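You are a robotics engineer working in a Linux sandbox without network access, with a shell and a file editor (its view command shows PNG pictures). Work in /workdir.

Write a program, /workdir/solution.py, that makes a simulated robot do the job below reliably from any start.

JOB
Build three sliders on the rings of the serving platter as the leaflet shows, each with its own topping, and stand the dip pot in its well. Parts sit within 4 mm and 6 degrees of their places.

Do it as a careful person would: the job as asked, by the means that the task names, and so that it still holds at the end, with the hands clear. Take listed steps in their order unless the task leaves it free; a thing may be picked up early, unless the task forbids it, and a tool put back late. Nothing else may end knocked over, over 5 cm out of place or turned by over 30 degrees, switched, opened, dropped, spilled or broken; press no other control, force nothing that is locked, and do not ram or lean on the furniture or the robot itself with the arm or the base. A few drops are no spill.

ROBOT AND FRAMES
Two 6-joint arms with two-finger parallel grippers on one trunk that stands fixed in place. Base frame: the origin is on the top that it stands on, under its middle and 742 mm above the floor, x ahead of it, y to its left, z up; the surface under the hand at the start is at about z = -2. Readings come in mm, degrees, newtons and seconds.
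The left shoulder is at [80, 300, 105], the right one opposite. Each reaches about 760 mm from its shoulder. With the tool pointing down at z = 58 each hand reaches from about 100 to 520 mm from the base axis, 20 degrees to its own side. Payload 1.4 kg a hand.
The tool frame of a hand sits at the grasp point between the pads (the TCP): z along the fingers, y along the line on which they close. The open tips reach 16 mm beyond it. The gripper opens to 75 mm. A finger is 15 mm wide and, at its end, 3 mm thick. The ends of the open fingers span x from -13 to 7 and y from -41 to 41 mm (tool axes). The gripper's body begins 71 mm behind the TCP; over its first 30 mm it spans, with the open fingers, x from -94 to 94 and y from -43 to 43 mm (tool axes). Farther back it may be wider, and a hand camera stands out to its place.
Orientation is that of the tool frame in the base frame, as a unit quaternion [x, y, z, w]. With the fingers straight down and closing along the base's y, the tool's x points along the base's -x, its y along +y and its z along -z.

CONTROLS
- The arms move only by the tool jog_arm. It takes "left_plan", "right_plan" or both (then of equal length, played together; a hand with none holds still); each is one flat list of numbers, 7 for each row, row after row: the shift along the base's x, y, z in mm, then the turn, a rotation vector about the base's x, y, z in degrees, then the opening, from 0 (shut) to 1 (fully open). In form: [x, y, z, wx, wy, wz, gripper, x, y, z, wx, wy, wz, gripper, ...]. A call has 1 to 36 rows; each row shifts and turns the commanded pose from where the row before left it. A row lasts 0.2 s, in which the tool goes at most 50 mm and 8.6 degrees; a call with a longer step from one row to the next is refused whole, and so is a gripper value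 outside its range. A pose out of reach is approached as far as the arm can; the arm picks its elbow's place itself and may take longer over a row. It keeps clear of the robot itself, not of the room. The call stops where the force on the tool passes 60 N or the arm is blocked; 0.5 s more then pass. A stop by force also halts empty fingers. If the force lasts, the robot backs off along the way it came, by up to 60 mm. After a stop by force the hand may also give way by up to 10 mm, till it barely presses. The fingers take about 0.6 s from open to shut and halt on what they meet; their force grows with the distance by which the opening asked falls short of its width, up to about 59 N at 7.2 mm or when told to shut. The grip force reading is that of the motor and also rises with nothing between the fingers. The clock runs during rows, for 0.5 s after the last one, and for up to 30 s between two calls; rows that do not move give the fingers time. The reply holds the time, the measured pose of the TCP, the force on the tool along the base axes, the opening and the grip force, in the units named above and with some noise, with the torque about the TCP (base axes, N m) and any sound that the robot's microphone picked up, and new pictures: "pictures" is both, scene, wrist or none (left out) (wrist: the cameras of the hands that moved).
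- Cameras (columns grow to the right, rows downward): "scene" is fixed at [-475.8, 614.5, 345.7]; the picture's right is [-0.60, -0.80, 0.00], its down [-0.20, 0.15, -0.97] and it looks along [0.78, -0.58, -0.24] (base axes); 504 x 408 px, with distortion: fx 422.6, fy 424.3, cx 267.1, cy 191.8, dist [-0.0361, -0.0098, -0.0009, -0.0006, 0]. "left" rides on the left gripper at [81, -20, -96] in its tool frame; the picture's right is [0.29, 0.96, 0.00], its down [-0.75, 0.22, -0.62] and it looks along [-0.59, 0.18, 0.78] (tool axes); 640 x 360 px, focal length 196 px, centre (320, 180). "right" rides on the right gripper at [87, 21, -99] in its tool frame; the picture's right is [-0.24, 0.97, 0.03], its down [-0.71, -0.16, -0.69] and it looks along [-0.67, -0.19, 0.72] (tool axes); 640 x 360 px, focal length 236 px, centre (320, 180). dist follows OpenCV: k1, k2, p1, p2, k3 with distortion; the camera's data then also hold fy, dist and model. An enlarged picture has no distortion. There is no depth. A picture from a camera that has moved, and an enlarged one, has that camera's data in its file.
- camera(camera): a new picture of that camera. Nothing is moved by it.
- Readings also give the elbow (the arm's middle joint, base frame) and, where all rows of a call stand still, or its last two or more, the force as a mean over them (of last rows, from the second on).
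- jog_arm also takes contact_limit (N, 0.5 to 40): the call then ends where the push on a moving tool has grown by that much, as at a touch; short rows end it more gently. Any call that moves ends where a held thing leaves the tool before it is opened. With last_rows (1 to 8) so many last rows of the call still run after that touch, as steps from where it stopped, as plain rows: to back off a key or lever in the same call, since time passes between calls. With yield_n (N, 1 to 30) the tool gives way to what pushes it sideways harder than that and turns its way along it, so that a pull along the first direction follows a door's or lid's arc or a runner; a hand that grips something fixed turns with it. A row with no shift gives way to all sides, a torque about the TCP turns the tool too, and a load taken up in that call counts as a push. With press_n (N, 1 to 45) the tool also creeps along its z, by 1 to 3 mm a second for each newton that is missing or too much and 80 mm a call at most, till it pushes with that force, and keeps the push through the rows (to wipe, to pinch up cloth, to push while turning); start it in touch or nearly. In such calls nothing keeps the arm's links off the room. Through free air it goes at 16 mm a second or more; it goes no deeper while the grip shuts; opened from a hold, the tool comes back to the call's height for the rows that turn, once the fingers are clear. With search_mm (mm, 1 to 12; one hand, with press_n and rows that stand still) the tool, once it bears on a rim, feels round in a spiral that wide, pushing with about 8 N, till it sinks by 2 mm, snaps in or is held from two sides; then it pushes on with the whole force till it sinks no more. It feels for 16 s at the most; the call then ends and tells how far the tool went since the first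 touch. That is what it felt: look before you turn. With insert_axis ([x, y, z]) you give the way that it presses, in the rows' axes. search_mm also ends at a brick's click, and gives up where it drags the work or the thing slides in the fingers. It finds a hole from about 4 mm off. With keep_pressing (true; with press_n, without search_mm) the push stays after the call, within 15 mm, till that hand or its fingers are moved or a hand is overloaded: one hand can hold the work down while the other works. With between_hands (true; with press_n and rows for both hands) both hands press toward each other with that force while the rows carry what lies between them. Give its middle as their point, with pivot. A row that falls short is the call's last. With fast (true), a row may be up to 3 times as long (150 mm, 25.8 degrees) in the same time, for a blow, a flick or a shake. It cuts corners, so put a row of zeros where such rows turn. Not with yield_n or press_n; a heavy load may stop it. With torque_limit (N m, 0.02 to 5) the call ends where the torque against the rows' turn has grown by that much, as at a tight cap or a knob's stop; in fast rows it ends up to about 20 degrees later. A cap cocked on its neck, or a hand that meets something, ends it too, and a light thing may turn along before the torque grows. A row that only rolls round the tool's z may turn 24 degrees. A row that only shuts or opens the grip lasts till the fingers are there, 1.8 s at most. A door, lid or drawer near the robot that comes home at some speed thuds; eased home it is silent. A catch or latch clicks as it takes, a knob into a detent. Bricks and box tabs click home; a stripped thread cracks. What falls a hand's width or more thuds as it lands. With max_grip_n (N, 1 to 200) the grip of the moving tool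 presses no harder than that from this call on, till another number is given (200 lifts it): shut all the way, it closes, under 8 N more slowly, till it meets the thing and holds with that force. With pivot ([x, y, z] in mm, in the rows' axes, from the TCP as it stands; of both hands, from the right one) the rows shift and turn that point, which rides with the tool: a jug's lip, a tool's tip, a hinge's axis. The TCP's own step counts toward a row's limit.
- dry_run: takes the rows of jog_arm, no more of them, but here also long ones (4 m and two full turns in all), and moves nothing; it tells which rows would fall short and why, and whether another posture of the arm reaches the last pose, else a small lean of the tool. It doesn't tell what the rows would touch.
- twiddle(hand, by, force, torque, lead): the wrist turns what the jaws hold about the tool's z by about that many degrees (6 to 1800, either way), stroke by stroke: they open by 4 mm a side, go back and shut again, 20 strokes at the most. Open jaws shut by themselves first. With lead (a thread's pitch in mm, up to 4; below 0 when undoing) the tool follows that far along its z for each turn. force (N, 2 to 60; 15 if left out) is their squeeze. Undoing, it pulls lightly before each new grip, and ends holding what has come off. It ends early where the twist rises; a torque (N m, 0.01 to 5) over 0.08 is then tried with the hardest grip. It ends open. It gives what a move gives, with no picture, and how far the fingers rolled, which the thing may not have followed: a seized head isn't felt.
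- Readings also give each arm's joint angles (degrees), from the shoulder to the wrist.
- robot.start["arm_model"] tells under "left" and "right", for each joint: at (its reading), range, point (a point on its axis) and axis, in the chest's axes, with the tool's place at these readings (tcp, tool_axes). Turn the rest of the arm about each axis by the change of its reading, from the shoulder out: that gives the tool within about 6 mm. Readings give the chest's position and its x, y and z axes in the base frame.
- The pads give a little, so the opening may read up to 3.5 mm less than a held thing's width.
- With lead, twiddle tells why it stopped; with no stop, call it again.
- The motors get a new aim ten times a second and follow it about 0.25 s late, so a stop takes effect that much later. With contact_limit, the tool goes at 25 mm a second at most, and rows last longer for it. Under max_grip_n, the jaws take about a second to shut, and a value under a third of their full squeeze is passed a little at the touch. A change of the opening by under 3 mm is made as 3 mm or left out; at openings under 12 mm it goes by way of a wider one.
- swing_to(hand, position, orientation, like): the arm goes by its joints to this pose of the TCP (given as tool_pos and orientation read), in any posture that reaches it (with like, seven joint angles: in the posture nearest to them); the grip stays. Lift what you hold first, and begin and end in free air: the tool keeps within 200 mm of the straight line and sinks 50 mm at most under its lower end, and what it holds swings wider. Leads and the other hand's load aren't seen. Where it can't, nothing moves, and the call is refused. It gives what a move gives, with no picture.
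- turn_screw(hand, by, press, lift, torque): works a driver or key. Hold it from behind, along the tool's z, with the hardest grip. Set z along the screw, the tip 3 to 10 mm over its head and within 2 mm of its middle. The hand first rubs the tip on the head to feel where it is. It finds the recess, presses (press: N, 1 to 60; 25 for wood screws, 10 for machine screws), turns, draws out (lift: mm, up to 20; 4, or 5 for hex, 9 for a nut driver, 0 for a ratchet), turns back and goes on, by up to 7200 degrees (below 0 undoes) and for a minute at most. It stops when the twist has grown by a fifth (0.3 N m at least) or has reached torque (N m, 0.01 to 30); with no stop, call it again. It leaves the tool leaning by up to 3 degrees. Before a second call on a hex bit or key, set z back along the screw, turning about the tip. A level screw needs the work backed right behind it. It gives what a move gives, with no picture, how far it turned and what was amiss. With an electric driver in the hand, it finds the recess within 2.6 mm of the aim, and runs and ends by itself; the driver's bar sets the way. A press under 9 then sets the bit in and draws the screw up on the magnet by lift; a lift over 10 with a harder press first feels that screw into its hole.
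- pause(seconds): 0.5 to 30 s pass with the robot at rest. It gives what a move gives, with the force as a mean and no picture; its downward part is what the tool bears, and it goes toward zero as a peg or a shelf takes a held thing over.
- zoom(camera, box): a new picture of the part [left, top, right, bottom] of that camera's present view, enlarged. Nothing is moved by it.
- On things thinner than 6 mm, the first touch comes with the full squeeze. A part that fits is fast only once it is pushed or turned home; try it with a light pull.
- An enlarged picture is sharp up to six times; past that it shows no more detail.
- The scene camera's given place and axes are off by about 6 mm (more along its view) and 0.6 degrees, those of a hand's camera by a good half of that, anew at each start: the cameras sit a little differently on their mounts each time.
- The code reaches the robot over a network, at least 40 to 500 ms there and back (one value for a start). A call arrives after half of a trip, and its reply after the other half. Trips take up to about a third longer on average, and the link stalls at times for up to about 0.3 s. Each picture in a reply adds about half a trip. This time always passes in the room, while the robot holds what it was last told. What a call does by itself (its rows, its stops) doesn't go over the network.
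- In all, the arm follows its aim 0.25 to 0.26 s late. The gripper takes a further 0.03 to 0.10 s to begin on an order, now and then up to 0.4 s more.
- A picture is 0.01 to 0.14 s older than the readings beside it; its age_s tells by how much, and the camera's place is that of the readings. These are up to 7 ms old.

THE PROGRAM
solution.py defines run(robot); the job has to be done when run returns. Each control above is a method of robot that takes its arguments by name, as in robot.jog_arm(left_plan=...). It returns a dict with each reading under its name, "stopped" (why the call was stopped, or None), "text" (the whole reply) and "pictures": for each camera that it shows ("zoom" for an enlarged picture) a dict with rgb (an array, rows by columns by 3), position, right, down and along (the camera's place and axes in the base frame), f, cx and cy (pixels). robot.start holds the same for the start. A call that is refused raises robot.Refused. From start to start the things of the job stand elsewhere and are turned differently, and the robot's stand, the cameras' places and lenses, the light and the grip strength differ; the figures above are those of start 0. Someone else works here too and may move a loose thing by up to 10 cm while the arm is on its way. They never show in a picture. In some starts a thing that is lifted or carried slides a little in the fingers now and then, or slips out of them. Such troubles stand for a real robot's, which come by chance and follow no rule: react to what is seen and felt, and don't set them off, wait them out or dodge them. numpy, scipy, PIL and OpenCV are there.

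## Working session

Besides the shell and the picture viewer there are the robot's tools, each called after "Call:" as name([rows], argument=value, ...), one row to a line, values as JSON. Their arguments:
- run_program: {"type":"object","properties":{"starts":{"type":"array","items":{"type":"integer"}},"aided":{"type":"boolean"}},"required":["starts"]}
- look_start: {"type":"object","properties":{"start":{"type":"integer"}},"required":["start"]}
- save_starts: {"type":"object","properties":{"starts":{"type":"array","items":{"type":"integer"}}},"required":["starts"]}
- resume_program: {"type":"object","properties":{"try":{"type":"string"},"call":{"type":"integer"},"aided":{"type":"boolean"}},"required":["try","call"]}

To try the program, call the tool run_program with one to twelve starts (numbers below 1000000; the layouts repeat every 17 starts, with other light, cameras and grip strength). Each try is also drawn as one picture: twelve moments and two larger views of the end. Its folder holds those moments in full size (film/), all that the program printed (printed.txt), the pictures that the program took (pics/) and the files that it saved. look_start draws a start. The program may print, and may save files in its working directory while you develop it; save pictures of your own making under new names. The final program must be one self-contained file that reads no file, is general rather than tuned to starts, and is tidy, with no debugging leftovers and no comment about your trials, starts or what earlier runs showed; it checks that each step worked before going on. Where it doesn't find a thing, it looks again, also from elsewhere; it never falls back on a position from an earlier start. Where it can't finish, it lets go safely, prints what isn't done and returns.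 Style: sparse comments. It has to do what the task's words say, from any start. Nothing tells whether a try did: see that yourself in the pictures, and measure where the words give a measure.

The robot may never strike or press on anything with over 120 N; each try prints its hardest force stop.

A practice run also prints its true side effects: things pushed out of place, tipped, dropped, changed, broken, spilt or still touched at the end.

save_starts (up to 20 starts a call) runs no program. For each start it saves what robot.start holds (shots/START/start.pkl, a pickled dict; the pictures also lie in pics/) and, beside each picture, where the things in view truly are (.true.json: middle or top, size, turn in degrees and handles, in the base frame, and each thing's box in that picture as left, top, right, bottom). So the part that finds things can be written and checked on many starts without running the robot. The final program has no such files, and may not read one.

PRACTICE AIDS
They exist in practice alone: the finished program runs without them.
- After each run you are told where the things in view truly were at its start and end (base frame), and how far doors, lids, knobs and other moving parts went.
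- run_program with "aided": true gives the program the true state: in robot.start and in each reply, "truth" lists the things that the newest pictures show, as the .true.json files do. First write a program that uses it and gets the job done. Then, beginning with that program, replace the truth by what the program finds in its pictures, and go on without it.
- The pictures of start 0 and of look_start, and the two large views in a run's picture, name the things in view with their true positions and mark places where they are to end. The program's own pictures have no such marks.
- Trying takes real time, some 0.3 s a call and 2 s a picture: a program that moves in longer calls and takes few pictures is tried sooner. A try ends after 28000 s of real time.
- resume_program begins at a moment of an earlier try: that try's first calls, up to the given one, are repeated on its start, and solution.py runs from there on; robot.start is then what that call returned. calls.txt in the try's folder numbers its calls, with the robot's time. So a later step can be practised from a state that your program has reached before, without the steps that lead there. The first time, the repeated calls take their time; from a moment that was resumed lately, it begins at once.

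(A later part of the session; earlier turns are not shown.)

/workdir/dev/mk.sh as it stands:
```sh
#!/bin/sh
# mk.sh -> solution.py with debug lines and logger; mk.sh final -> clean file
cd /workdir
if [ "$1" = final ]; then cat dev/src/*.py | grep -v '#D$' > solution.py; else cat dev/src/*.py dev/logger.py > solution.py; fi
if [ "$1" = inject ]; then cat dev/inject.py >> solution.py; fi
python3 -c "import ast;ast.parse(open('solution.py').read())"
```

```bash
cd /workdir && cat dev/src/d_scene.py
```

```text
class Thing:
    """A part, by the middle of its foot, or the platter. Its height is rest @ (table, tray floor, size)."""

    def __init__(self, kind, p, R, rest):
        self.kind, self.p, self.R, self.rest = kind, p, R, rest


ON_TABLE, ON_TRAY = np.array([1., 0., 0.]), np.array([1., 1., 0.])


def on_platter(height=0.):
    return np.array([1., 0., BOARD_HEIGHT + height])


class Scene:
    """What the cameras have seen, and the estimate that explains it best."""

    # Table height, tray floor, common size; then for each kind its own size and the bias of its edges in pixels.
    USUAL = np.r_[-4, TRAY_FLOOR, 1, np.zeros(2 * len(KINDS))]
    SPREAD = np.r_[8, 0.3, 0.06, [0.01, 0.3] * len(KINDS)]

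    def __init__(self, arms):
        self.arms, self.views, self.parts, self.platter, self.rims = arms, [], [], None, []
        self.common, self.looks = self.USUAL.copy(), dict(LOOKS)

    @property
    def size(self):
        return self.common[2]

    def level(self, rest):
        return rest @ self.common[:3]

    def spot(self, point):
        return self.platter.p + self.size * self.platter.R @ point

    def local(self, p):
        return (p - self.platter.p) @ self.platter.R / self.size

    def top(self, part):
        return (part.p + self.size * CLOUD[part.kind] @ part.R.T)[:, 2].max()

    def covered(self, part):
        return any(apart(other.p, part.p) < 25 and other.p[2] > part.p[2] + 4 for other in self.parts)

    def add(self, arm, picture):
        view = View(picture)
        R = view.R @ arm.eye_axes.T
        view.q = arm.joints(view.p - R @ arm.stated_eye, R)[0]
        view.arm, view.width, view.looks, view.slack, view.seen = arm, arm.width, self.looks, np.zeros(6), {}
        if arm.last_view:
            view.slack, view.seen, arm.last_view.seen = arm.last_view.slack, arm.last_view.seen, {}
        self.aim(view)
        self.mask(view)
        self.views.append(view)
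        arm.last_view = view
        return view

    @staticmethod
    def aim(view):
        view.hand_p, view.hand_R, by_errors = view.arm.locate(view.q, view.slack)
        view.p, view.R = view.hand_p + view.hand_R @ view.arm.eye, view.hand_R @ view.arm.eye_axes
        return by_errors

    def mask(self, view):
        view.cover[:] = 0
        order = sorted(self.parts, key=lambda t: t.p[2] - apart(t.p, view.p))
        view.rank = {part: i + 1 for i, part in enumerate(order)}
        for part in order:
            view.hide(part.p + self.size * CLOUD[part.kind] @ part.R.T, view.rank[part])
        held = view.arm.held
        if held:
            view.hide(view.hand_p + (held.p + self.size * CLOUD[held.part.kind] @ held.R.T) @ view.hand_R.T, 200)
        for sections in (finger(view.width, -1), finger(view.width, 1)):
            for pair in zip(sections, sections[1:]):
                view.hide(view.hand_p + np.vstack(pair) @ view.hand_R.T, 255)

    @staticmethod
    def sighting(view, found):
        """A fit in the camera's frame, with the errors that averaging over edge points does not remove."""
        d = (found.p - view.p) @ view.R
        information = twice(view.R.T) @ found.information @ twice(view.R)
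        if found.kind == 'platter':
            noise, depth = np.diag([0.1] * 3 + [0.002] * 3) ** 2, 0.002
        else:
            noise = np.diag([0.25 + 0.3 * norm(d) / view.f] * 3 + [0.03] * 3) ** 2
            depth = 0.02 if found.resting else 0.008
            axis = found.R[:, 2] @ view.R
            noise[3:, 3:] += 100 * np.outer(axis, axis)
        noise[:3, :3] += depth ** 2 * np.outer(d, d)
        return SimpleNamespace(kind=found.kind, d=d / found.size, R=view.R.T @ found.R, shown=found.shown, f=view.f,
                               weight=solve(np.eye(6) + information @ noise, information),
                               trust=200 if found.kind == 'platter' and found.match > 0.85 else 20)

    def sighted(self, view, sighting):
        """The pose that one sighting gives, and how the common values scale its distance."""
        factor = np.zeros(len(self.common))
        factor[2] = 1
        if sighting.kind in KINDS:
            i = 3 + 2 * KINDS.index(sighting.kind)
            factor[i:i + 2] = 1, sighting.d[2] / sighting.f / RADIUS[sighting.kind]
        scale = factor @ self.common
        return view.p + scale * view.R @ sighting.d, view.R @ sighting.R, factor / scale

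    def adjust(self, rounds=2):
        """Robust least squares over the common values, the arms' errors, the things and each view's slack."""
        views = [view for view in self.views if view.seen]
        things = list(dict.fromkeys(thing for view in views for thing in view.seen))
        ends = np.cumsum([0, len(self.common)] + [len(Arm.SPREAD)] * 2 + [6] * len(things))
        index = {key: slice(a, b) for key, a, b in zip([self, *self.arms, *things], ends, ends[1:])}
        n, stiff = ends[-1], np.repeat([0.5, 0.2 * DEG], 3) ** -2
        for _ in range(rounds):
            H, b, slacks = np.zeros((n, n)), np.zeros(n), []
            prior = np.r_[self.SPREAD, Arm.SPREAD, Arm.SPREAD] ** -2
            H[np.diag_indices(n)] = np.r_[prior, np.tile([1e-4] * 3 + [1.] * 3, len(things))]
            b[:len(prior)] = -prior * np.concatenate([self.common - self.USUAL] + [a.errors for a in self.arms])
            for thing in things:
                if thing.rest is not None:
                    i = index[thing].start
                    columns = [0, 1, 2, i + 2, i + 3, i + 4]
                    J = np.hstack([np.outer([-1, 0, 0], thing.rest), np.eye(3)])
                    w = np.array([0.15, 0.001, 0.001]) ** -2
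                    H[np.ix_(columns, columns)] += J.T * w @ J
                    b[columns] -= J.T * w @ [thing.p[2] - self.level(thing.rest), -thing.R[1, 2], thing.R[0, 2]]
            for view in views:
                by_errors = self.aim(view)
                columns = np.r_[(index[self], index[view.arm], *(index[thing] for thing in view.seen))]
                m, own, axes = len(columns), np.eye(6 * len(view.seen)), twice(view.R)
                rows, weighted, misses = [], [], []
                for k, (thing, sighting) in enumerate(view.seen.items()):
                    p, R, scaling = self.sighted(view, sighting)
                    turn = rotvec(R @ thing.R.T) if thing.kind == 'platter' else skew(thing.R[:, 2]) @ R[:, 2]
                    miss, by_hand = np.concatenate([p - thing.p, turn]), lever(thing.p - view.hand_p)
                    rows.append(np.hstack([np.outer([*thing.p - view.p, 0, 0, 0], scaling), by_hand @ by_errors,
                                           -own[6 * k:6 * k + 6], by_hand]))
                    weight = axes @ sighting.weight @ axes.T
                    weighted.append(weight @ rows[-1] / (1 + miss @ weight @ miss / sighting.trust))
                    misses.append(miss)
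                A, c = np.vstack(rows).T @ np.vstack(weighted), -np.concatenate(misses) @ np.vstack(weighted)
                slack = solve(A[m:, m:] + np.diag(stiff), np.column_stack([A[m:, :m], c[m:] - stiff * view.slack]))
                H[np.ix_(columns, columns)] += A[:m, :m] - A[:m, m:] @ slack[:, :m]
                b[columns] += c[:m] - A[:m, m:] @ slack[:, m]
                slacks.append((columns, slack))
            x = solve(H, b)
            self.common += x[index[self]]
            for arm in self.arms:
                arm.errors += x[index[arm]]
            for thing in things:
                thing.p, thing.R = thing.p + x[index[thing]][:3], rot(x[index[thing]][3:]) @ thing.R
            for view, (columns, slack) in zip(views, slacks):
                view.slack = view.slack + slack[:, -1] - slack[:, :-1] @ x[columns]
        for view in self.views:
            self.aim(view)

    def detect(self, view, kinds, z, tilt=3., expected=()):
        """Things of these kinds that stand at about height z: the best fit and the likeness to each kind."""
        centre = view.p + view.R[:, 2] * 150
        spots = list(circles(view, z + 14, centre, 300, np.arange(21, 39, 1.5), 0.42)[:20])
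        if 'dip pot' in kinds:
            spots += list(circles(view, z + 35, centre, 300, np.arange(20, 30, 1.5), 0.42)[:20])
        detections = []
        for spot in spots:
            fits, scores = {}, {}
            for kind in [kind for kind in kinds if WAIST[kind] > spot[2] - z - 15]:
                foot = z + (BOARD_HEIGHT - TRAY_FLOOR) * (kind == 'ring')
                p = view.p + (spot - view.p) * (view.p[2] - foot - WAIST[kind]) / (view.p[2] - spot[2])
                guess = SimpleNamespace(kind=kind, p=np.r_[p[:2], foot], R=np.eye(3), size=self.size, match=1)
                if likeness(view, guess) > 0.01:
                    found = fit(view, kind, guess.p, guess.R, self.size, 12., tilt)
                    if found and found.shown > 0.55 and abs(found.p[2] - foot) < 0.15 * norm(p - view.p):
                        fits[kind], scores[kind] = found, likeness(view, found)
            if scores and max(scores.values()) > 0.25:
                best = max(scores, key=lambda kind: scores[kind] * (1.3 if kind in expected else 1))
                detections.append((fits[best], scores))
        detections.sort(key=lambda d: -max(d[1].values()) * d[0].match)
        return [d for i, d in enumerate(detections) if all(apart(d[0].p, e[0].p) > 35 for e in detections[:i])]

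    def take_stock(self):
        """Builds the map from all views so far. Gives the names of what is still missing."""
        self.parts, self.platter, entries = [], None, []
        for view in self.views:
            self.mask(view)
            if not hasattr(view, 'detections'):
                view.detections = [(self.sighting(view, found), scores)
                                   for found, scores in self.detect(view, KINDS + ['ring'], self.level(ON_TRAY))]
            entries += [(view, *detection) for detection in view.detections]
        entries.sort(key=lambda e: norm(e[1].d) / max(e[2].values()))
        for gate in (0, 18, 25, 30, 30):
            votes = {}
            for view in self.views:
                view.seen = {}
            for view, sighting, scores in entries:
                rest = on_platter() if sighting.kind == 'ring' else ON_TRAY
                ray = view.R @ sighting.d
                p = view.p + ray * ((self.level(rest) - view.p[2]) / ray[2] if gate else self.size)
                thing = min(votes, key=lambda t: apart(t.p, p), default=None)
                if thing is None or apart(thing.p, p) >= gate:
                    thing = Thing(sighting.kind, p, np.eye(3), rest)
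                    votes[thing] = dict.fromkeys(KINDS + ['ring'], 0.)
                if thing.kind == sighting.kind:
                    view.seen[thing] = sighting
                for kind, score in scores.items():
                    votes[thing][kind] += score ** 2 * min(1, (260 / norm(sighting.d)) ** 2)
            self.adjust(5)
        self.votes = votes  #D
        rings = [t for t in votes if max(votes[t], key=votes[t].get) == 'ring']
        self.platter = self.find_platter([ring.p for ring in rings], self.views)
        others = [t for t in votes if t not in rings and (self.platter is None or self.outside(t.p) > 0)]
        others.sort(key=lambda t: -max(votes[t].values()))
        others = [t for i, t in enumerate(others) if all(apart(t.p, stronger.p) > 45 for stronger in others[:i])]
        table = np.array([[votes[t][kind] for kind in KIT] for t in others]).reshape(-1, len(KIT))
        missing = list(KIT)
        for i, j in zip(*linear_sum_assignment(np.log(table + 0.02), maximize=True)):
            if table[i, j] > max(0.6, 0.1 * table[i].max()):
                self.parts.append(Thing(KIT[j], others[i].p, np.eye(3), ON_TRAY))
                missing.remove(KIT[j])
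        for _ in range(2):
            for view in self.views:
                self.mask(view)
                view.seen = {}
                self.track(view, self.landmarks())
            self.adjust(4)
        return missing + ['platter'] * (self.platter is None)

    def find_platter(self, rings, views):
        guesses = []
        for (a, b), (i, j) in product(combinations(rings, 2), product(range(3), repeat=2)):
            if i != j and abs(apart(a, b) / apart(RINGS[i], RINGS[j]) / self.size - 1) < 0.1:
                d = (b - a) * np.sign(j - i)
                R = rot(np.arctan2(d[1], d[0]) * UP)
                p = (a + b - self.size * R @ (RINGS[i] + RINGS[j])) / 2
                if all(apart(p, guess.p) > 20 for guess in guesses):
                    guesses.append(Thing('platter', np.r_[p[:2], self.level(on_platter())], R, on_platter()))
        evidence = {}
        for guess in guesses:
            fits = [fit(view, 'platter', guess.p, guess.R, self.size, 8.) for view in views]
            if any(found and found.match > 0.65 and found.shown > 0.4 for found in fits):
                evidence[guess] = sum(found.evidence for found in fits if found)
        print('platter evidence', np.round(sorted(evidence.values())))  #D
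        return max(evidence, key=evidence.get, default=None)

    def learn_looks(self):
        """Light and colours vary, so from now on a kind is told mostly by the parts that have been found."""
        samples = {kind: [LOOKS[kind][0]] for kind in KINDS}
        for view, part in product(self.views, self.parts):
            if part in view.seen and norm(part.p - view.p) < 300:
                features = appearance(view, SimpleNamespace(size=self.size, **vars(part)), view.rank[part])
                samples[part.kind] += [] if features is None else [features]
        for kind in KINDS:
            mean, spread = np.array(LOOKS[kind])
            self.looks[kind] = 0.7 * np.median(samples[kind], 0) + 0.3 * mean, spread

    def find_trays(self):
        """Fits a rim round the parts on either side of the platter."""
        for side in (-1, 1):
            anchors = {part: part.p for part in self.parts if side * (part.p[1] - self.platter.p[1]) > 0}
            if not anchors:
                continue
            P = np.array(list(anchors.values()))
            middle, t = np.r_[P.mean(0)[:2], self.common[0] + TRAY_RIM - 1], np.arange(-260, 261, 2.)
            X = middle + np.stack(np.broadcast_arrays(t[None], t[:, None], 0), -1)
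            edges, total = 0, 1e-3
            for view in self.views:
                u = view.project(X)
                weight = view.sees(u, 0) * ((X - view.p) @ view.R[:, 2] > 50) * (250 / norm(X - view.p, axis=2)) ** 4
                edges, total = edges + directions(view.sample(u), 0.03) @ [1, 1j] * weight, total + weight
            best = 0, None
            for angle in np.arange(180) * DEG:
                R, aligned = rot(angle * UP), np.real(edges / total * np.exp(-2j * angle))
                turned = cv2.warpAffine(aligned, cv2.getRotationMatrix2D((130, 130), angle / DEG, 1), aligned.shape)
                low, high = ((P - middle) @ R).min(0) - 20, ((P - middle) @ R).max(0) + 20
                lines = [gaussian_filter1d(image[(t > low[k]) & (t < high[k])].mean(0), 1.5)
                         for k, image in ((1, turned), (0, -turned.T))]
                for half in np.outer(np.arange(0.88, 1.1, 0.01), TRAY):
                    scores = np.array([np.interp([t - h, t + h], t, line).sum(0) * (t - h < a) * (t + h > b)
                                       for line, h, a, b in zip(lines, half, low, high)])
                    if scores.max(1).sum() > best[0]:
                        best = scores.max(1).sum(), (middle + R[:, :2] @ t[scores.argmax(1)], R, half)
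            print('tray', round(best[0], 2), best[1][0], best[1][2] * 2, rotvec(best[1][1])[2] / DEG)  #D
            if best[0] > 1.5:
                self.rims.append((anchors, *best[1]))

    def trays(self):
        """Middle, axes and half size of each tray. They follow their parts as the map is refined."""
        for anchors, middle, R, half in self.rims:
            yield middle + np.median([part.p - p for part, p in anchors.items()], 0), R, half

    def track(self, view, things):
        """Fits things of the map in a view. Gives those that should be in plain sight and are not."""
        absent = []
        for thing in things:
            distance, rank = norm(thing.p - view.p), view.rank.get(thing, 0)
            view.seen.pop(thing, None)
            if distance > (550 if thing is self.platter else 400):
                continue
            stacked = thing.kind != 'dip pot' and thing.rest is not None and thing.rest[2] > 0
            if thing is self.platter:
                found = self.fit_platter(view)
            elif stacked or thing.rest is ON_TRAY:
                found = fit(view, thing.kind, thing.p, thing.R, self.size, 8., 0.3 if stacked else 1.5, rank, stacked)
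            else:
                found = fit_leaning(view, thing.kind, thing.p, thing.R, self.size, rank)
            if found and (found.shown > 0.45 or thing is self.platter):
                if confirmed(view, found, rank):
                    view.seen[thing] = self.sighting(view, found)
                elif distance < 280 and (found.match < 0.4 if thing is self.platter else found.shown > 0.6):
                    absent.append(thing)
        return absent

    def fit_platter(self, view):
        """An arm that has not seen the platter yet may be some centimetres out."""
        p, R = self.platter.p, self.platter.R
        fits = [fit(view, 'platter', p, R, self.size, reach, rank=0) for reach in (3., 8.)]
        found = max(filter(None, fits), key=lambda found: found.match, default=None)
        if found and found.match < 0.7 and (rough := fit_widely(view, 'platter', p, R, self.size, 0)):
            if rough.match > 0.8 and rough.shown > 0.35:
                print('   wide platter', view.arm.name, round(found.match, 2), round(rough.match, 2), round(rough.shown, 2), rough.p - p)  #D
                return fit(view, 'platter', rough.p, rough.R, self.size, rank=0)
        return found

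    def shows_platter(self, view):
        return self.platter in view.seen and view.seen[self.platter].shown > 0.35

    def knows_platter(self, arm):
        return any(self.shows_platter(view) for view in self.views if view.arm is arm)

    def refind_platter(self, view):
        """Finds the bare platter by its rings. If the arm has seen it elsewhere before, it has been moved."""
        rings = [found.p for found, _ in self.detect(view, ['ring'], self.level(ON_TRAY))]
        if guess := self.find_platter(rings, [view]):
            if self.knows_platter(view.arm):
                self.forget(self.platter)
                self.platter.p, self.platter.R = guess.p, guess.R
            view.seen[self.platter] = self.sighting(view, fit(view, 'platter', guess.p, guess.R, self.size, 8.))
            self.adjust(4)

    def landmarks(self):
        """What is followed from view to view. Layers of a stack look too much alike from the side."""
        parts = [part for part in self.parts if part.rest is ON_TRAY and not self.covered(part)]
        return parts + [self.platter] * bool(self.platter)

    def forget(self, thing):
        """The thing has moved: its earlier sightings go on serving the arms' calibration only."""
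        former = copy(thing)
        for view in self.views:
            if thing in view.seen:
                view.seen[former] = view.seen.pop(thing)
        return former

    def missing(self):
        kinds = list(KIT)
        for part in self.parts + [arm.held.part for arm in self.arms if arm.held]:
            kinds.remove(OVERTURNED.get(part.kind, part.kind))
        return kinds

    def update(self, view, things):
        """Takes a new view in, following things that have shifted. Gives those that are gone."""
        absent = self.track(view, things)
        self.adjust()
        for thing in [thing for thing in things if thing in view.seen and view.seen[thing].shown > 0.6]:
            p = self.sighted(view, view.seen[thing])[0]
            distance = norm(p - view.p)
            if norm(np.cross(p - thing.p, p - view.p)) > (1 + distance / 100) * distance:
                print('   shifted', thing.kind, p - thing.p, round(distance))  #D
                sighting = view.seen.pop(thing)
                if distance < 260:
                    riders = [part for part in self.parts if thing is self.platter and self.outside(part.p) < 0]
                    for moved in riders + [thing]:
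                        self.forget(moved)
                        moved.p = moved.p + p - thing.p
                    view.seen[thing] = sighting
                self.adjust()
        view.arm.slack = view.slack
        return absent

    def drift(self, view, bun):
        """How far a stack has slid, from the near side of its bottom bun. None if that is not seen."""
        for reach in (4., 8.):
            found = fit(view, 'stack', bun.p, bun.R, self.size, reach, 0.3, resting=True)
            if found and found.match > 0.55 and abs(found.p[2] - bun.p[2]) < 7:
                ray = found.p + HEIGHT[bun.kind] / 2 * UP - view.p
                ray[:2] *= 1 - 0.9 * RADIUS[bun.kind] / norm(ray[:2])
                return found.p - bun.p - ray * (found.p - bun.p)[2] / ray[2]
        return None

    def outside(self, X):
        """How far points are outside the platter's footprint."""
        return self.size * (abs(self.local(X)) - BOARD)[..., :2].max(-1)

    def floor(self, p):
        return self.level(on_platter() if self.outside(p) < -15 else ON_TABLE)

    def find_rest(self, view, part):
        """Takes a stray part to lie flat on what is under it, unless the view fits clearly better with a lean."""
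        on_tray = any((abs((part.p - middle) @ R) - half)[:2].max() < 0 for middle, R, half in self.trays())
        rest = on_platter() if self.outside(part.p) < 0 else ON_TRAY if on_tray else ON_TABLE
        if under := [HEIGHT[other.kind] for other in self.parts if other is not part and apart(other.p, part.p) < 22]:
            rest = rest + sum(under) * UP
        p, rank = np.r_[part.p[:2], self.level(rest)], view.rank[part]
        flat = fit(view, part.kind, p, np.eye(3), self.size, 14., 0.3, rank, True)
        free = fit_leaning(view, part.kind, part.p, part.R, self.size, rank)
        print('   rest', rest, flat and (round(flat.match, 2), flat.p - p), free and (round(free.match, 2), free.p - p, free.R[:2, 2] / DEG))  #D
        if flat and free and flat.match > max(0.8, free.match - 0.08) and abs(flat.p[2] - p[2]) < 3.5:
            self.forget(part)
            part.p, part.R, part.rest = flat.p, np.eye(3), rest

    def explained(self, view, found, scores):
        """Whether a fit is only a known part mistaken for another, or lies where it would be hidden."""
        middle = found.p + HEIGHT[found.kind] / 2 * found.R[:, 2]
        for part in self.parts:
            top = self.top(part)
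            heights = np.array([(part.p[2] + top) / 2, top, middle[2]])
            misses = apart(view.p + np.outer(heights - view.p[2], middle - view.p) / (middle[2] - view.p[2]), part.p)
            mistaken = misses[0] < 14 and scores.get(part.kind, 0) >= scores[found.kind]
            if mistaken or (middle[2] < top + 2 and any(misses < [22, 22, 35])):
                return True
        return found.p[2] < self.floor(found.p) - 11

    def discover(self, view, kinds):
        """A part of one of these kinds that is not on the map, at whatever height it lies."""
        best, part = 0.6, None
        highest = max([self.top(p) for p in self.parts if p.kind != 'dip pot'] + [self.level(on_platter())])
        for z in np.arange(self.level(ON_TRAY), highest + 10, 16):
            for found, scores in self.detect(view, list(dict.fromkeys(KINDS + kinds)), z, 10., kinds):
                score = scores[found.kind] * (0.5 + found.match / 2) * (found.kind in kinds)
                if score > best and found.p[2] < highest + 15 and not self.explained(view, found, scores):
                    ray = found.p - view.p
                    p = view.p + ray * min(1, (self.floor(found.p) - view.p[2]) / ray[2])
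                    best, part = score, Thing(found.kind, p, found.R, None)
        return part
```

```bash
cd /workdir && sh dev/mk.sh && cat dev/src/a_head.py dev/src/b_vision.py
```

```text
"""Build three sliders on the serving platter and stand the dip pot in its well.

The hand cameras fit the outlines of the parts and the platter. All fits go into one
adjustment that finds the things, their common size and the errors of the arms together.
"""
from copy import copy
from itertools import combinations, islice, product
from types import SimpleNamespace

import cv2
import numpy as np
from numpy.linalg import inv, norm, solve
from scipy.ndimage import gaussian_filter1d, median_filter
from scipy.optimize import least_squares, linear_sum_assignment
from scipy.spatial.transform import Rotation

DEG = np.pi / 180
UP = np.array([0., 0., 1.])
DOWN = np.diag([-1., 1., -1.])

# Shapes in mm at nominal size, as (radius, height) from the foot up.
PROFILE = {
    'dip pot': [(21.5, 0), (23, 2), (26, 35), (25.2, 36)],
    'bottom bun': [(26.5, 0), (28.5, 2.5), (29, 6), (29, 14.5), (28.3, 16)],
    'patty': [(25, 0), (27.1, 2), (27.6, 5), (27.6, 9), (27.1, 12), (25, 14)],
    'tomato': [(24.8, 0), (25.8, 2), (25.8, 8), (24.8, 10)],
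    'onion': [(23.8, 0), (24.8, 2), (24.8, 8), (23.8, 10)],
    'pineapple': [(26.5, 0), (27.2, 1.5), (27.2, 9.5), (26.5, 11)],
    'top bun': [(28.2, 0), (29, 2.5), (29, 8.5), (27.4, 14), (23.8, 19.2), (18.8, 23.2), (12, 26.2), (4, 28)],
}
KINDS = list(PROFILE)
# A part that lies upside down after a fall counts as a kind of its own, unless its two faces are alike.
OVERTURNED = {'overturned ' + kind: kind for kind in ('dip pot', 'bottom bun', 'top bun')}
PROFILE |= {name: [(r, PROFILE[kind][-1][1] - z) for r, z in PROFILE[kind][::-1]] for name, kind in OVERTURNED.items()}
HEIGHT = {kind: shape[-1][1] for kind, shape in PROFILE.items()}
RADIUS = {kind: max(shape)[0] for kind, shape in PROFILE.items()}
RIM = {'dip pot': (23.8, 35.3), 'bottom bun': (29, 14.4), 'tomato': (25.2, 10), 'onion': (22.6, 10),
       'pineapple': (26.5, 11), 'overturned dip pot': (21.9, 35.5), 'overturned bottom bun': (28.3, 15.2),
       'overturned top bun': (28.4, 27.5)}
# The height at which a thing shows its roundest outline.
WAIST = {'ring': 0, 'dip pot': 34, 'bottom bun': 14, 'patty': 8, 'tomato': 8, 'onion': 8, 'pineapple': 8,
         'top bun': 12, 'overturned dip pot': 35, 'overturned bottom bun': 10, 'overturned top bun': 26}
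SAUCE = (23.2, 29)
STACK_BASE = {'step': (28, 2.5), 'line': (28.6, 15.3)}
TRAY, TRAY_FLOOR, TRAY_RIM = np.array([162.5, 132.5, 0.]), 3.8, 12.

# Mean and spread of each kind's appearance().
LOOKS = {
    'dip pot': ([4.15, 0.71, 0.85, -2.87, -0.09, 0.03], [0.3, 0.05, 0.3, 0.3, 0.13, 0.1]),
    'bottom bun': ([5.1, 0.55, -0.38, -2.64, 0.06, -0.25], [0.22, 0.07, 0.33, 0.16, 0.15, 0.1]),
    'patty': ([4.45, 0.67, 0.5, -2.0, -0.42, 0.25], [0.26, 0.045, 0.25, 0.2, 0.18, 0.12]),
    'tomato': ([5.05, 0.73, 1.53, -2.05, -0.34, 0.46], [0.22, 0.075, 0.27, 0.25, 0.2, 0.22]),
    'onion': ([5.1, 0.29, 0.57, -2.54, -0.11, -0.05], [0.21, 0.11, 0.32, 0.43, 0.22, 0.1]),
    'pineapple': ([5.2, 0.72, -1.2, -1.15, -1.5, -0.09], [0.22, 0.07, 0.45, 0.24, 0.22, 0.14]),
    'top bun': ([4.77, 0.65, 0.54, -2.22, 1.45, -0.28], [0.25, 0.07, 0.35, 0.24, 0.38, 0.13]),
    'overturned dip pot': ([5.1, 0.23, -0.2, -3.2, -0.12, 0.01], [0.26, 0.1, 0.35, 0.3, 0.22, 0.08]),
    'overturned bottom bun': ([4.95, 0.74, 0.1, -3.28, 0.0, -0.03], [0.22, 0.07, 0.35, 0.22, 0.15, 0.09]),
    'overturned top bun': ([5.13, 0.56, -0.45, -2.72, 0.16, -0.28], [0.22, 0.07, 0.35, 0.17, 0.17, 0.11]),
}

# The platter's frame lies in the middle of its top.
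BOARD, BOARD_HEIGHT = np.array([150., 80., 0.]), 18.
RINGS, RING_RADIUS = np.array([[-98., -32, 0], [0, -32, 0], [98, -32, 0]]), 33.3
WELL, WELL_RADIUS, WELL_DEPTH = np.array([49., 45, 0]), 24.5, 6.

# The leaflet: the pot first, then these layers, each listed from the ring farthest from the well.
LAYERS = [['bottom bun'] * 3, ['patty'] * 3, ['tomato', 'onion', 'pineapple'], ['top bun'] * 3]
STEPS = [('dip pot', WELL - WELL_DEPTH * UP)] + [
    (layer[ring], RINGS[ring] + sum(HEIGHT[below[ring]] for below in LAYERS[:n]) * UP)
    for n, layer in enumerate(LAYERS) for ring in range(3)]
KIT = [kind for kind, _ in STEPS]

# Sections of a finger in the tool frame: z, least x, greatest x, thickness.
FINGER = [(16, -7, 4.3, 2.6), (-8, -27, 3.3, 8), (-20, -38, 5, 13), (-40, -70, 8, 20), (-50, -95, 9, 23),
          (-62, -95, 9, 25)]
PAD, TIPS = 0.7, np.array([0., 0., 16.])


def rot(v):
    return cv2.Rodrigues(np.array(v, float))[0]


def rotvec(R):
    return cv2.Rodrigues(np.array(R, float))[0][:, 0]


def skew(v):
    return np.array([[0, -v[2], v[1]], [v[2], 0, -v[0]], [-v[1], v[0], 0]])


def lever(v):
    """Maps a small shift and turn at one point to those at a point v away."""
    M = np.eye(6)
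    M[:3, 3:] = -skew(v)
    return M


def twice(R):
    M = np.zeros((6, 6))
    M[:3, :3] = M[3:, 3:] = R
    return M


def lean(axis):
    """The least rotation that takes the vertical to this axis."""
    v = np.cross(UP, axis)
    return rot(v / (norm(v) + 1e-12) * np.arctan2(norm(v), axis[2]))


def apart(a, b):
    return norm(a[..., :2] - b[..., :2], axis=-1)


def circle(radius, z, n):
    a = (np.arange(n) + 0.5) * 2 * np.pi / n
    e = np.column_stack([np.cos(a), np.sin(a), 0 * a])
    return e * radius + z * UP, np.cross(UP, e)


def either_way_up(kinds):
    return kinds + [name for name, kind in OVERTURNED.items() if kind in kinds]


def finger(width, side):
    return np.array([[[x, side * (width / 2 + PAD + y), z] for x, y in ((a, 0), (b, 0), (b, t), (a, t))]
                     for z, a, b, t in FINGER])


CLOUD = {kind: np.vstack([circle(r, z, 72)[0] for r, z in shape]) for kind, shape in PROFILE.items()}


class Unfinished(Exception):
    pass


class View:
    """A hand camera's picture, with the camera's pose and a map of what hides what."""

    def __init__(self, picture):
        self.image = picture['rgb'].astype(np.float32)
        self.f, self.centre = picture['f'], np.array([picture['cx'], picture['cy']]) - 0.5
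        self.p = np.array(picture['position'], float)
        self.R = rot(rotvec(np.column_stack([picture['right'], picture['down'], picture['along']])))
        self.cover, self.looks = np.zeros(self.image.shape[:2], np.uint8), LOOKS

    def project(self, X):
        d = (X - self.p) @ self.R
        return self.centre + self.f * d[..., :2] / np.maximum(d[..., 2:], 5.)

    def sample(self, u, image=None):
        u = np.float32(u)
        return cv2.remap(self.image if image is None else image, u[..., 0], u[..., 1], cv2.INTER_LINEAR,
                         borderMode=cv2.BORDER_REPLICATE)

    def sees(self, u, rank=200):
        u = np.float32(u)
        return cv2.remap(self.cover, u[..., 0], u[..., 1], cv2.INTER_NEAREST,
                         borderValue=255).reshape(u.shape[:-1]) <= rank

    def hide(self, X, rank):
        if ((X - self.p) @ self.R[:, 2]).min() > 10:
            hull = cv2.convexHull(np.int32(np.rint(self.project(X))))
            cv2.fillConvexPoly(self.cover, hull, rank)
            cv2.polylines(self.cover, [hull], True, rank, int(self.f / 70))


def tones(rgb):
    v = np.log(rgb + 12)
    return np.stack([np.log(rgb.mean(-1) + 12), v[..., 0] - v[..., 1], v[..., 1] - v[..., 2]], -1)


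def directions(rgb, faint):
    """Per pixel, the direction of its edge as a doubled angle, near unit length where the edge is not faint."""
    smooth = cv2.GaussianBlur(tones(rgb), (0, 0), 1) * np.float32([1, 2.5, 2.5])
    gx, gy = cv2.Sobel(smooth, -1, 1, 0) / 8, cv2.Sobel(smooth, -1, 0, 1) / 8
    a, b = (gx * gx - gy * gy).sum(-1), (2 * gx * gy).sum(-1)
    return np.dstack([a, b]) / (np.hypot(a, b) + faint ** 2)[..., None]


def circles(view, z, centre, half, radii, least):
    """Centres of round outlines on a level plane, best first."""
    cell = 2.
    t = np.arange(-half, half + 1, cell)
    X = np.stack(np.broadcast_arrays(centre[0] + t[None], centre[1] + t[:, None], z), -1)
    u = view.project(X)
    free = np.float32(view.sees(u))
    a, b = directions(view.sample(u), 0.03).transpose(2, 0, 1) * free
    n = int(max(radii) / cell) + 4
    y, x = np.mgrid[-n:n + 1, -n:n + 1] * cell
    angle, best = 2 * np.arctan2(y, x), 0
    for radius in radii:
        k = np.exp(-0.5 * ((np.hypot(x, y) - radius) / 1.6) ** 2)
        k /= k.sum()
        score = cv2.filter2D(a, -1, k * np.cos(angle)) + cv2.filter2D(b, -1, k * np.sin(angle))
        best = np.maximum(best, score / np.maximum(cv2.filter2D(free, -1, k), 0.75))
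    peaks = (best >= cv2.dilate(best, np.ones((19, 19)))) & (best > least)
    return X[peaks][np.argsort(-best[peaks])]


def outline(view, kind, p, R, size, resting):
    """Points, tangents and types of the edges that a thing shows, in its own frame."""
    eye = solve(R, view.p - p) / size
    if kind == 'ring':
        edges = [(*circle(RING_RADIUS, 0, 48), 'line')]
    elif kind == 'stack':
        near = circle(1, 0, 96)[0] @ eye > 0.3 * norm(eye[:2])
        edges = [(*np.array(circle(*arc, 96))[:, near], name) for name, arc in STACK_BASE.items()]
    elif kind == 'platter':
        P, T = circle(1, 0, 48)
        edges = [(c + RING_RADIUS * P, T, 'line') for c in RINGS] + [(WELL + WELL_RADIUS * P, T, 'wood')]
        corners = BOARD * [[-1, -1, 0], [1, -1, 0], [1, 1, 0], [-1, 1, 0]]
        for a, b in zip(corners, np.roll(corners, -1, 0)):
            t = np.linspace(0.04, 0.96, int(norm(b - a) / 12))[:, None]
            edges.append((a + t * (b - a), (b - a) / 300 + 0 * t, 'wood'))
    else:
        P = CLOUD[kind]
        u = view.project(p + size * P @ R.T)
        hull = cv2.convexHull(np.float32(u), returnPoints=False)[:, 0]
        hull = np.r_[hull, hull[0]]
        way = np.r_[0, np.cumsum(norm(np.diff(u[hull], axis=0), axis=1))]
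        t = (np.arange(72) / 72 + [[-0.006], [0], [0.006]]) % 1 * way[-1]
        before, here, after = np.stack([np.interp(t, way, P[hull, k]) for k in range(3)], -1)
        pale = {'bottom bun': here[:, 2] > 15, 'top bun': resting & (here[:, 2] < 7),
                'overturned top bun': here[:, 2] > 26}.get(kind, 'pot' in kind)
        edges = [(here, (after - before) / 2, np.where(pale, 'step', 'colour'))]
        if kind in RIM:
            radius, z = RIM[kind]
            Q, T = circle(radius, z, 64)
            shown = (Q[:, :2] @ eye[:2] > radius * (radius + 0.25 * norm(eye))) | (kind == 'onion')
            if kind == 'dip pot':
                drop = (eye[2] - SAUCE[1]) / max(eye[2] - z, 1)
                shown = norm((eye + (Q - eye) * drop)[:, :2], axis=1) < SAUCE[0]
                S = circle(*SAUCE, 64)[0]
                inside = norm((eye + (S - eye) / drop)[:, :2], axis=1) < radius
                edges.append((S[inside], T[inside], 'colour'))
            edges.append((Q[shown], T[shown], 'step'))
    return (np.vstack([e[0] for e in edges]), np.vstack([e[1] for e in edges]),
            np.concatenate([np.full(len(e[0]), e[2]) for e in edges]))


def edge_strength(view, u, normal, types, step, count, width):
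    """Edge strength across an outline, plain and as a share between 0 and 1."""
    at = u[:, None] + (np.arange(-count - 8, count + 9) * step[:, None])[..., None] * normal[:, None]
    side = (normal[:, ::-1] * [1, -1] * width[:, None])[:, None]
    strip = np.mean([view.sample(at + k * side) for k in (-1, -0.5, 0, 0.5, 1)], 0)
    mean = gaussian_filter1d(strip, 3, axis=1) + 12
    level = norm(mean, axis=2)
    change = 4 * gaussian_filter1d(strip, 1.6, axis=1, order=1)
    grey = (change * mean).sum(2) / level
    # Shadows change brightness alone, so food is outlined mostly by its change of hue.
    hue = np.maximum((change ** 2).sum(2) - grey ** 2, 0)
    edge = np.sqrt(9 * hue + (np.where(types == 'colour', 0.3, 1)[:, None] * grey) ** 2)
    light = gaussian_filter1d(strip.sum(2), 2, axis=1)
    flanks = np.roll(light, 8, 1), np.roll(light, -8, 1)
    ridge = (light - sum(flanks) / 2) * (light - np.maximum(*flanks) > 0.5 * abs(flanks[0] - flanks[1]))
    plain = np.where((types == 'line')[:, None], ridge, edge)
    return plain[:, 8:-8], (plain ** 2 / (plain ** 2 + (0.25 * level) ** 2))[:, 8:-8]


def fit(view, kind, p, R, size, reach=4., tilt=1.5, rank=200, resting=False):
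    """Moves a thing's outline onto the edges near it. Gives None if too little of it is in view."""
    p0, R0 = p, R
    axes, depth = lean(p - view.p), reach
    if resting:
        axes[:, :2], depth = np.eye(3, 2), 2.5
    prior = np.eye(6) / (tilt * DEG) ** 2
    prior[:3, :3] = inv(axes * np.array([reach, reach, 1.4 * depth]) ** 2 @ axes.T)
    prior[3:, 3:] += 1e6 * np.outer(R[:, 2], R[:, 2]) * (kind != 'platter')
    for stage, tolerance in enumerate([reach] + [3.] * (2 if tilt > 5 else 0) + [1.2 if resting else 2., 1.2, 0.8]):
        P, T, types = outline(view, kind, p, R, size, resting)
        X, T = p + size * P @ R.T, T @ R.T
        u, d = view.project(X), (X - view.p) @ view.R
        n = (view.project(X + T) - view.project(X - T))[:, ::-1] * [1, -1]
        n /= norm(n, axis=1)[:, None] + 1e-9
        shown = view.sees(u + 2.5 * n, rank) & view.sees(u - 2.5 * n, rank) & (d[:, 2] > 30)
        if shown.sum() < 20:
            return None
        X, u, d, n, types = X[shown], u[shown], d[shown], n[shown], types[shown]
        g = np.column_stack([n, -(n * d[:, :2]).sum(1) / d[:, 2]]) * (view.f / d[:, 2:]) @ view.R.T
        px = norm(g, axis=1)
        step, count, rows = np.maximum(0.3 * px, 0.5), int(5 * tolerance + 4), np.arange(len(u))
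        plain, share = edge_strength(view, u, n, types, step, count, 1.2 * px)
        if stage == 0:
            t = np.linspace(-reach, reach, 2 * int(reach) + 1)
            shifts = np.stack(np.meshgrid(t, t, np.linspace(-depth, depth, 7)), -1).reshape(-1, 3) @ axes.T
            k = np.clip(np.rint(shifts @ g.T / step).astype(int) + count, 0, 2 * count)
            p = p + shifts[np.argmax(share[rows, k].mean(1) - 0.02 * (shifts @ prior[:3, :3] * shifts).sum(1))]
            continue
        offset = np.arange(-count, count + 1) * step[:, None]
        limit = tolerance * np.maximum(px, 1.2)
        share[:, 1:-1] *= (plain[:, 1:-1] > plain[:, :-2]) & (plain[:, 1:-1] >= plain[:, 2:])
        k = 1 + (share * np.exp(-0.5 * (offset / limit[:, None] / 1.5) ** 2))[:, 1:-1].argmax(1)
        a, b, c = plain[rows, k - 1], plain[rows, k], plain[rows, k + 1]
        found = offset[rows, k] + step * np.clip(0.5 * (a - c) / np.minimum(a - 2 * b + c, -1e-9), -1, 1)
        weight = share[rows, k] * np.where(types == 'wood', 0.15, 1) / (0.4 ** 2 + (0.35 * px) ** 2)
        J = np.hstack([g, np.cross(X - p, g)])
        pull, x = prior @ np.r_[p - p0, rotvec(R @ inv(R0))], np.zeros(6)
        for _ in range(5):
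            w = weight / (1 + ((found - J @ x) / limit / 0.7) ** 2) ** 2
            information = J.T @ (w[:, None] * J)
            x = solve(information + prior, J.T @ (w * found) - pull)
        p, R = p + x[:3], rot(x[3:]) @ R
    on_edge = (abs(found - J @ x) < 1.3 * limit) & (share[rows, k] > 0.2)
    return SimpleNamespace(kind=kind, p=p, R=R, size=size, information=information, shown=shown.mean(),
                           points=u + found[:, None] * n, on_edge=on_edge,  #D
                           match=on_edge.mean(), evidence=share[rows, k] @ on_edge, resting=resting)


def fit_leaning(view, kind, p, R, size, rank=200):
    """The best fit for a part that may lean, begun from several leans about its top."""
    turns = [rot(np.array([x, y, 0]) * 9 * DEG) for x, y in ((0, 0), (1, 0), (-1, 0), (0, 1), (0, -1))]
    top = size * HEIGHT[kind] * R[:, 2]
    fits = [fit(view, kind, p + top - turn @ top, turn @ R, size, 8., 10., rank) for turn in turns]
    return max(filter(None, fits), key=lambda found: found.evidence, default=None)


def fit_widely(view, kind, p, R, size, rank=200):
    """The best fit for a thing that may be some centimetres to any side."""
    axes = R if kind == 'platter' else lean(p - view.p)
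    fits = [fit(view, kind, p + axes @ [x, y, 0], R, size, 14., 6., rank) for x, y in product((-25, 0, 25), repeat=2)]
    return max(filter(None, fits), key=lambda found: found.evidence, default=None)


def appearance(view, found, rank=200):
    """The colour of a part's top and of its light and dark specks. None if too little of it is in view."""
    radii = np.arange(3, 20, 2.)
    z = {'dip pot': 32 + 0 * radii, 'top bun': 28 - radii ** 2 / 85}.get(found.kind, HEIGHT[found.kind] + 0 * radii)
    P = np.vstack([circle(r, h, int(3 * r))[0] for r, h in zip(radii, z)])
    u = view.project(found.p + found.size * P @ found.R.T)
    u = u[view.sees(u, rank)]
    if len(u) < 120:
        return None
    rgb = view.sample(u[None])[0]
    ground, colour = median_filter(rgb, (7, 1)), np.median(rgb, 0)
    dark, light = np.log(abs(np.percentile((rgb - ground) / (ground[:, :1] + 12), [6, 94], 0)) + 0.02)
    vivid = norm(tones(colour)[1:])
    return np.array([np.log(colour[0] + 12), vivid / (0.4 + vivid), np.arcsinh(colour @ [1, -2, 1] / 40),
                     dark[0], light[1:].mean() - dark[0], light[0] - light[1]])


def oddity(view, found, rank=200):
    """How far a part's appearance is from that of its kind, in spreads."""
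    features, (mean, spread) = appearance(view, found, rank), view.looks[found.kind]
    return np.inf if features is None else norm((features - mean) / spread)


def likeness(view, found, rank=200):
    """Between 0 and 1: how well outline and colours agree with the kind that was fitted."""
    if found is None:
        return 0.
    shape = np.clip((found.match - 0.4) / 0.45, 0, 1)
    if found.kind == 'platter':
        return shape

    def band(radius, z):
        u = view.project(found.p + found.size * circle(radius, z, 48)[0] @ found.R.T)
        return np.median(tones(view.sample(u[None])[0]), 0)

    if found.kind == 'ring':
        return shape * (norm(band(18, 0) - band(41, 0)) < 0.4)
    if found.kind == 'dip pot':
        shape *= np.clip((band(8, 32)[1] - band(25, 33)[1]) / 0.45, 0.1, 1)
    return shape / (1 + (oddity(view, found, rank) / 4.2) ** 6)


def confirmed(view, found, rank=200):
    """Whether a thing is where it was expected. Unlike likeness(), this puts up with shadow and glare."""
    if found is None or found.match < 0.55:
        return False
    return found.kind == 'platter' or (found.match > 0.85 and found.shown > 0.6) or oddity(view, found, rank) < 5.5


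def find_tip(view, edges, X):
    """Slides the outline of a finger's end onto a map of edge directions. Gives the tip's pixel and a score."""
    u, points, expected = view.project(X), [], []
    hull = cv2.convexHull(np.float32(u), returnPoints=False)[:, 0]
    for a, b in zip(hull, np.roll(hull, -1)):
        if min(a, b) < 4:
            d = u[b] - u[a]
            count, angle = 16 if max(a, b) > 3 else int(norm(d) / 2) + 4, 2 * np.arctan2(-d[0], d[1])
            points += [u[a] + (i + 0.5) / count * d for i in range(count)]
            expected += [(np.cos(angle), np.sin(angle))] * count
    best = np.zeros(2)
    for t in (np.arange(-48., 49), np.linspace(-1, 1, 17)):
        shifts = best + np.stack(np.meshgrid(t, t), -1).reshape(-1, 2)
        score = (view.sample(np.array(points) + shifts[:, None], edges) * expected).sum(2).mean(1)
        best = shifts[score.argmax()]
    return view.project(X[:4].mean(0)) + best, score.max()


def fingertips(views, width):
    """How far the camera sits from its stated place, from the open tips in views given in the tool frame."""
    view, edges = views[0], np.mean([directions(view.image, 0.05) for view in views], 0)
    ends, shift = np.array([finger(width, side)[:2].reshape(-1, 3) for side in (-1, 1)]), np.zeros(3)
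    for _ in range(3):
        seen, scores = zip(*(find_tip(view, edges, X - shift) for X in ends))
        result = least_squares(lambda d: (view.project(ends[:, :4].mean(1) - d) - seen).ravel(), shift)
        shift = result.x / max(1, norm(result.x) / 25)
    print('      tip residual', result.fun, np.round(scores, 2).tolist())  #D
    return shift, min(scores) * (abs(result.fun).max() < 9 and norm(result.x) < 25)
```

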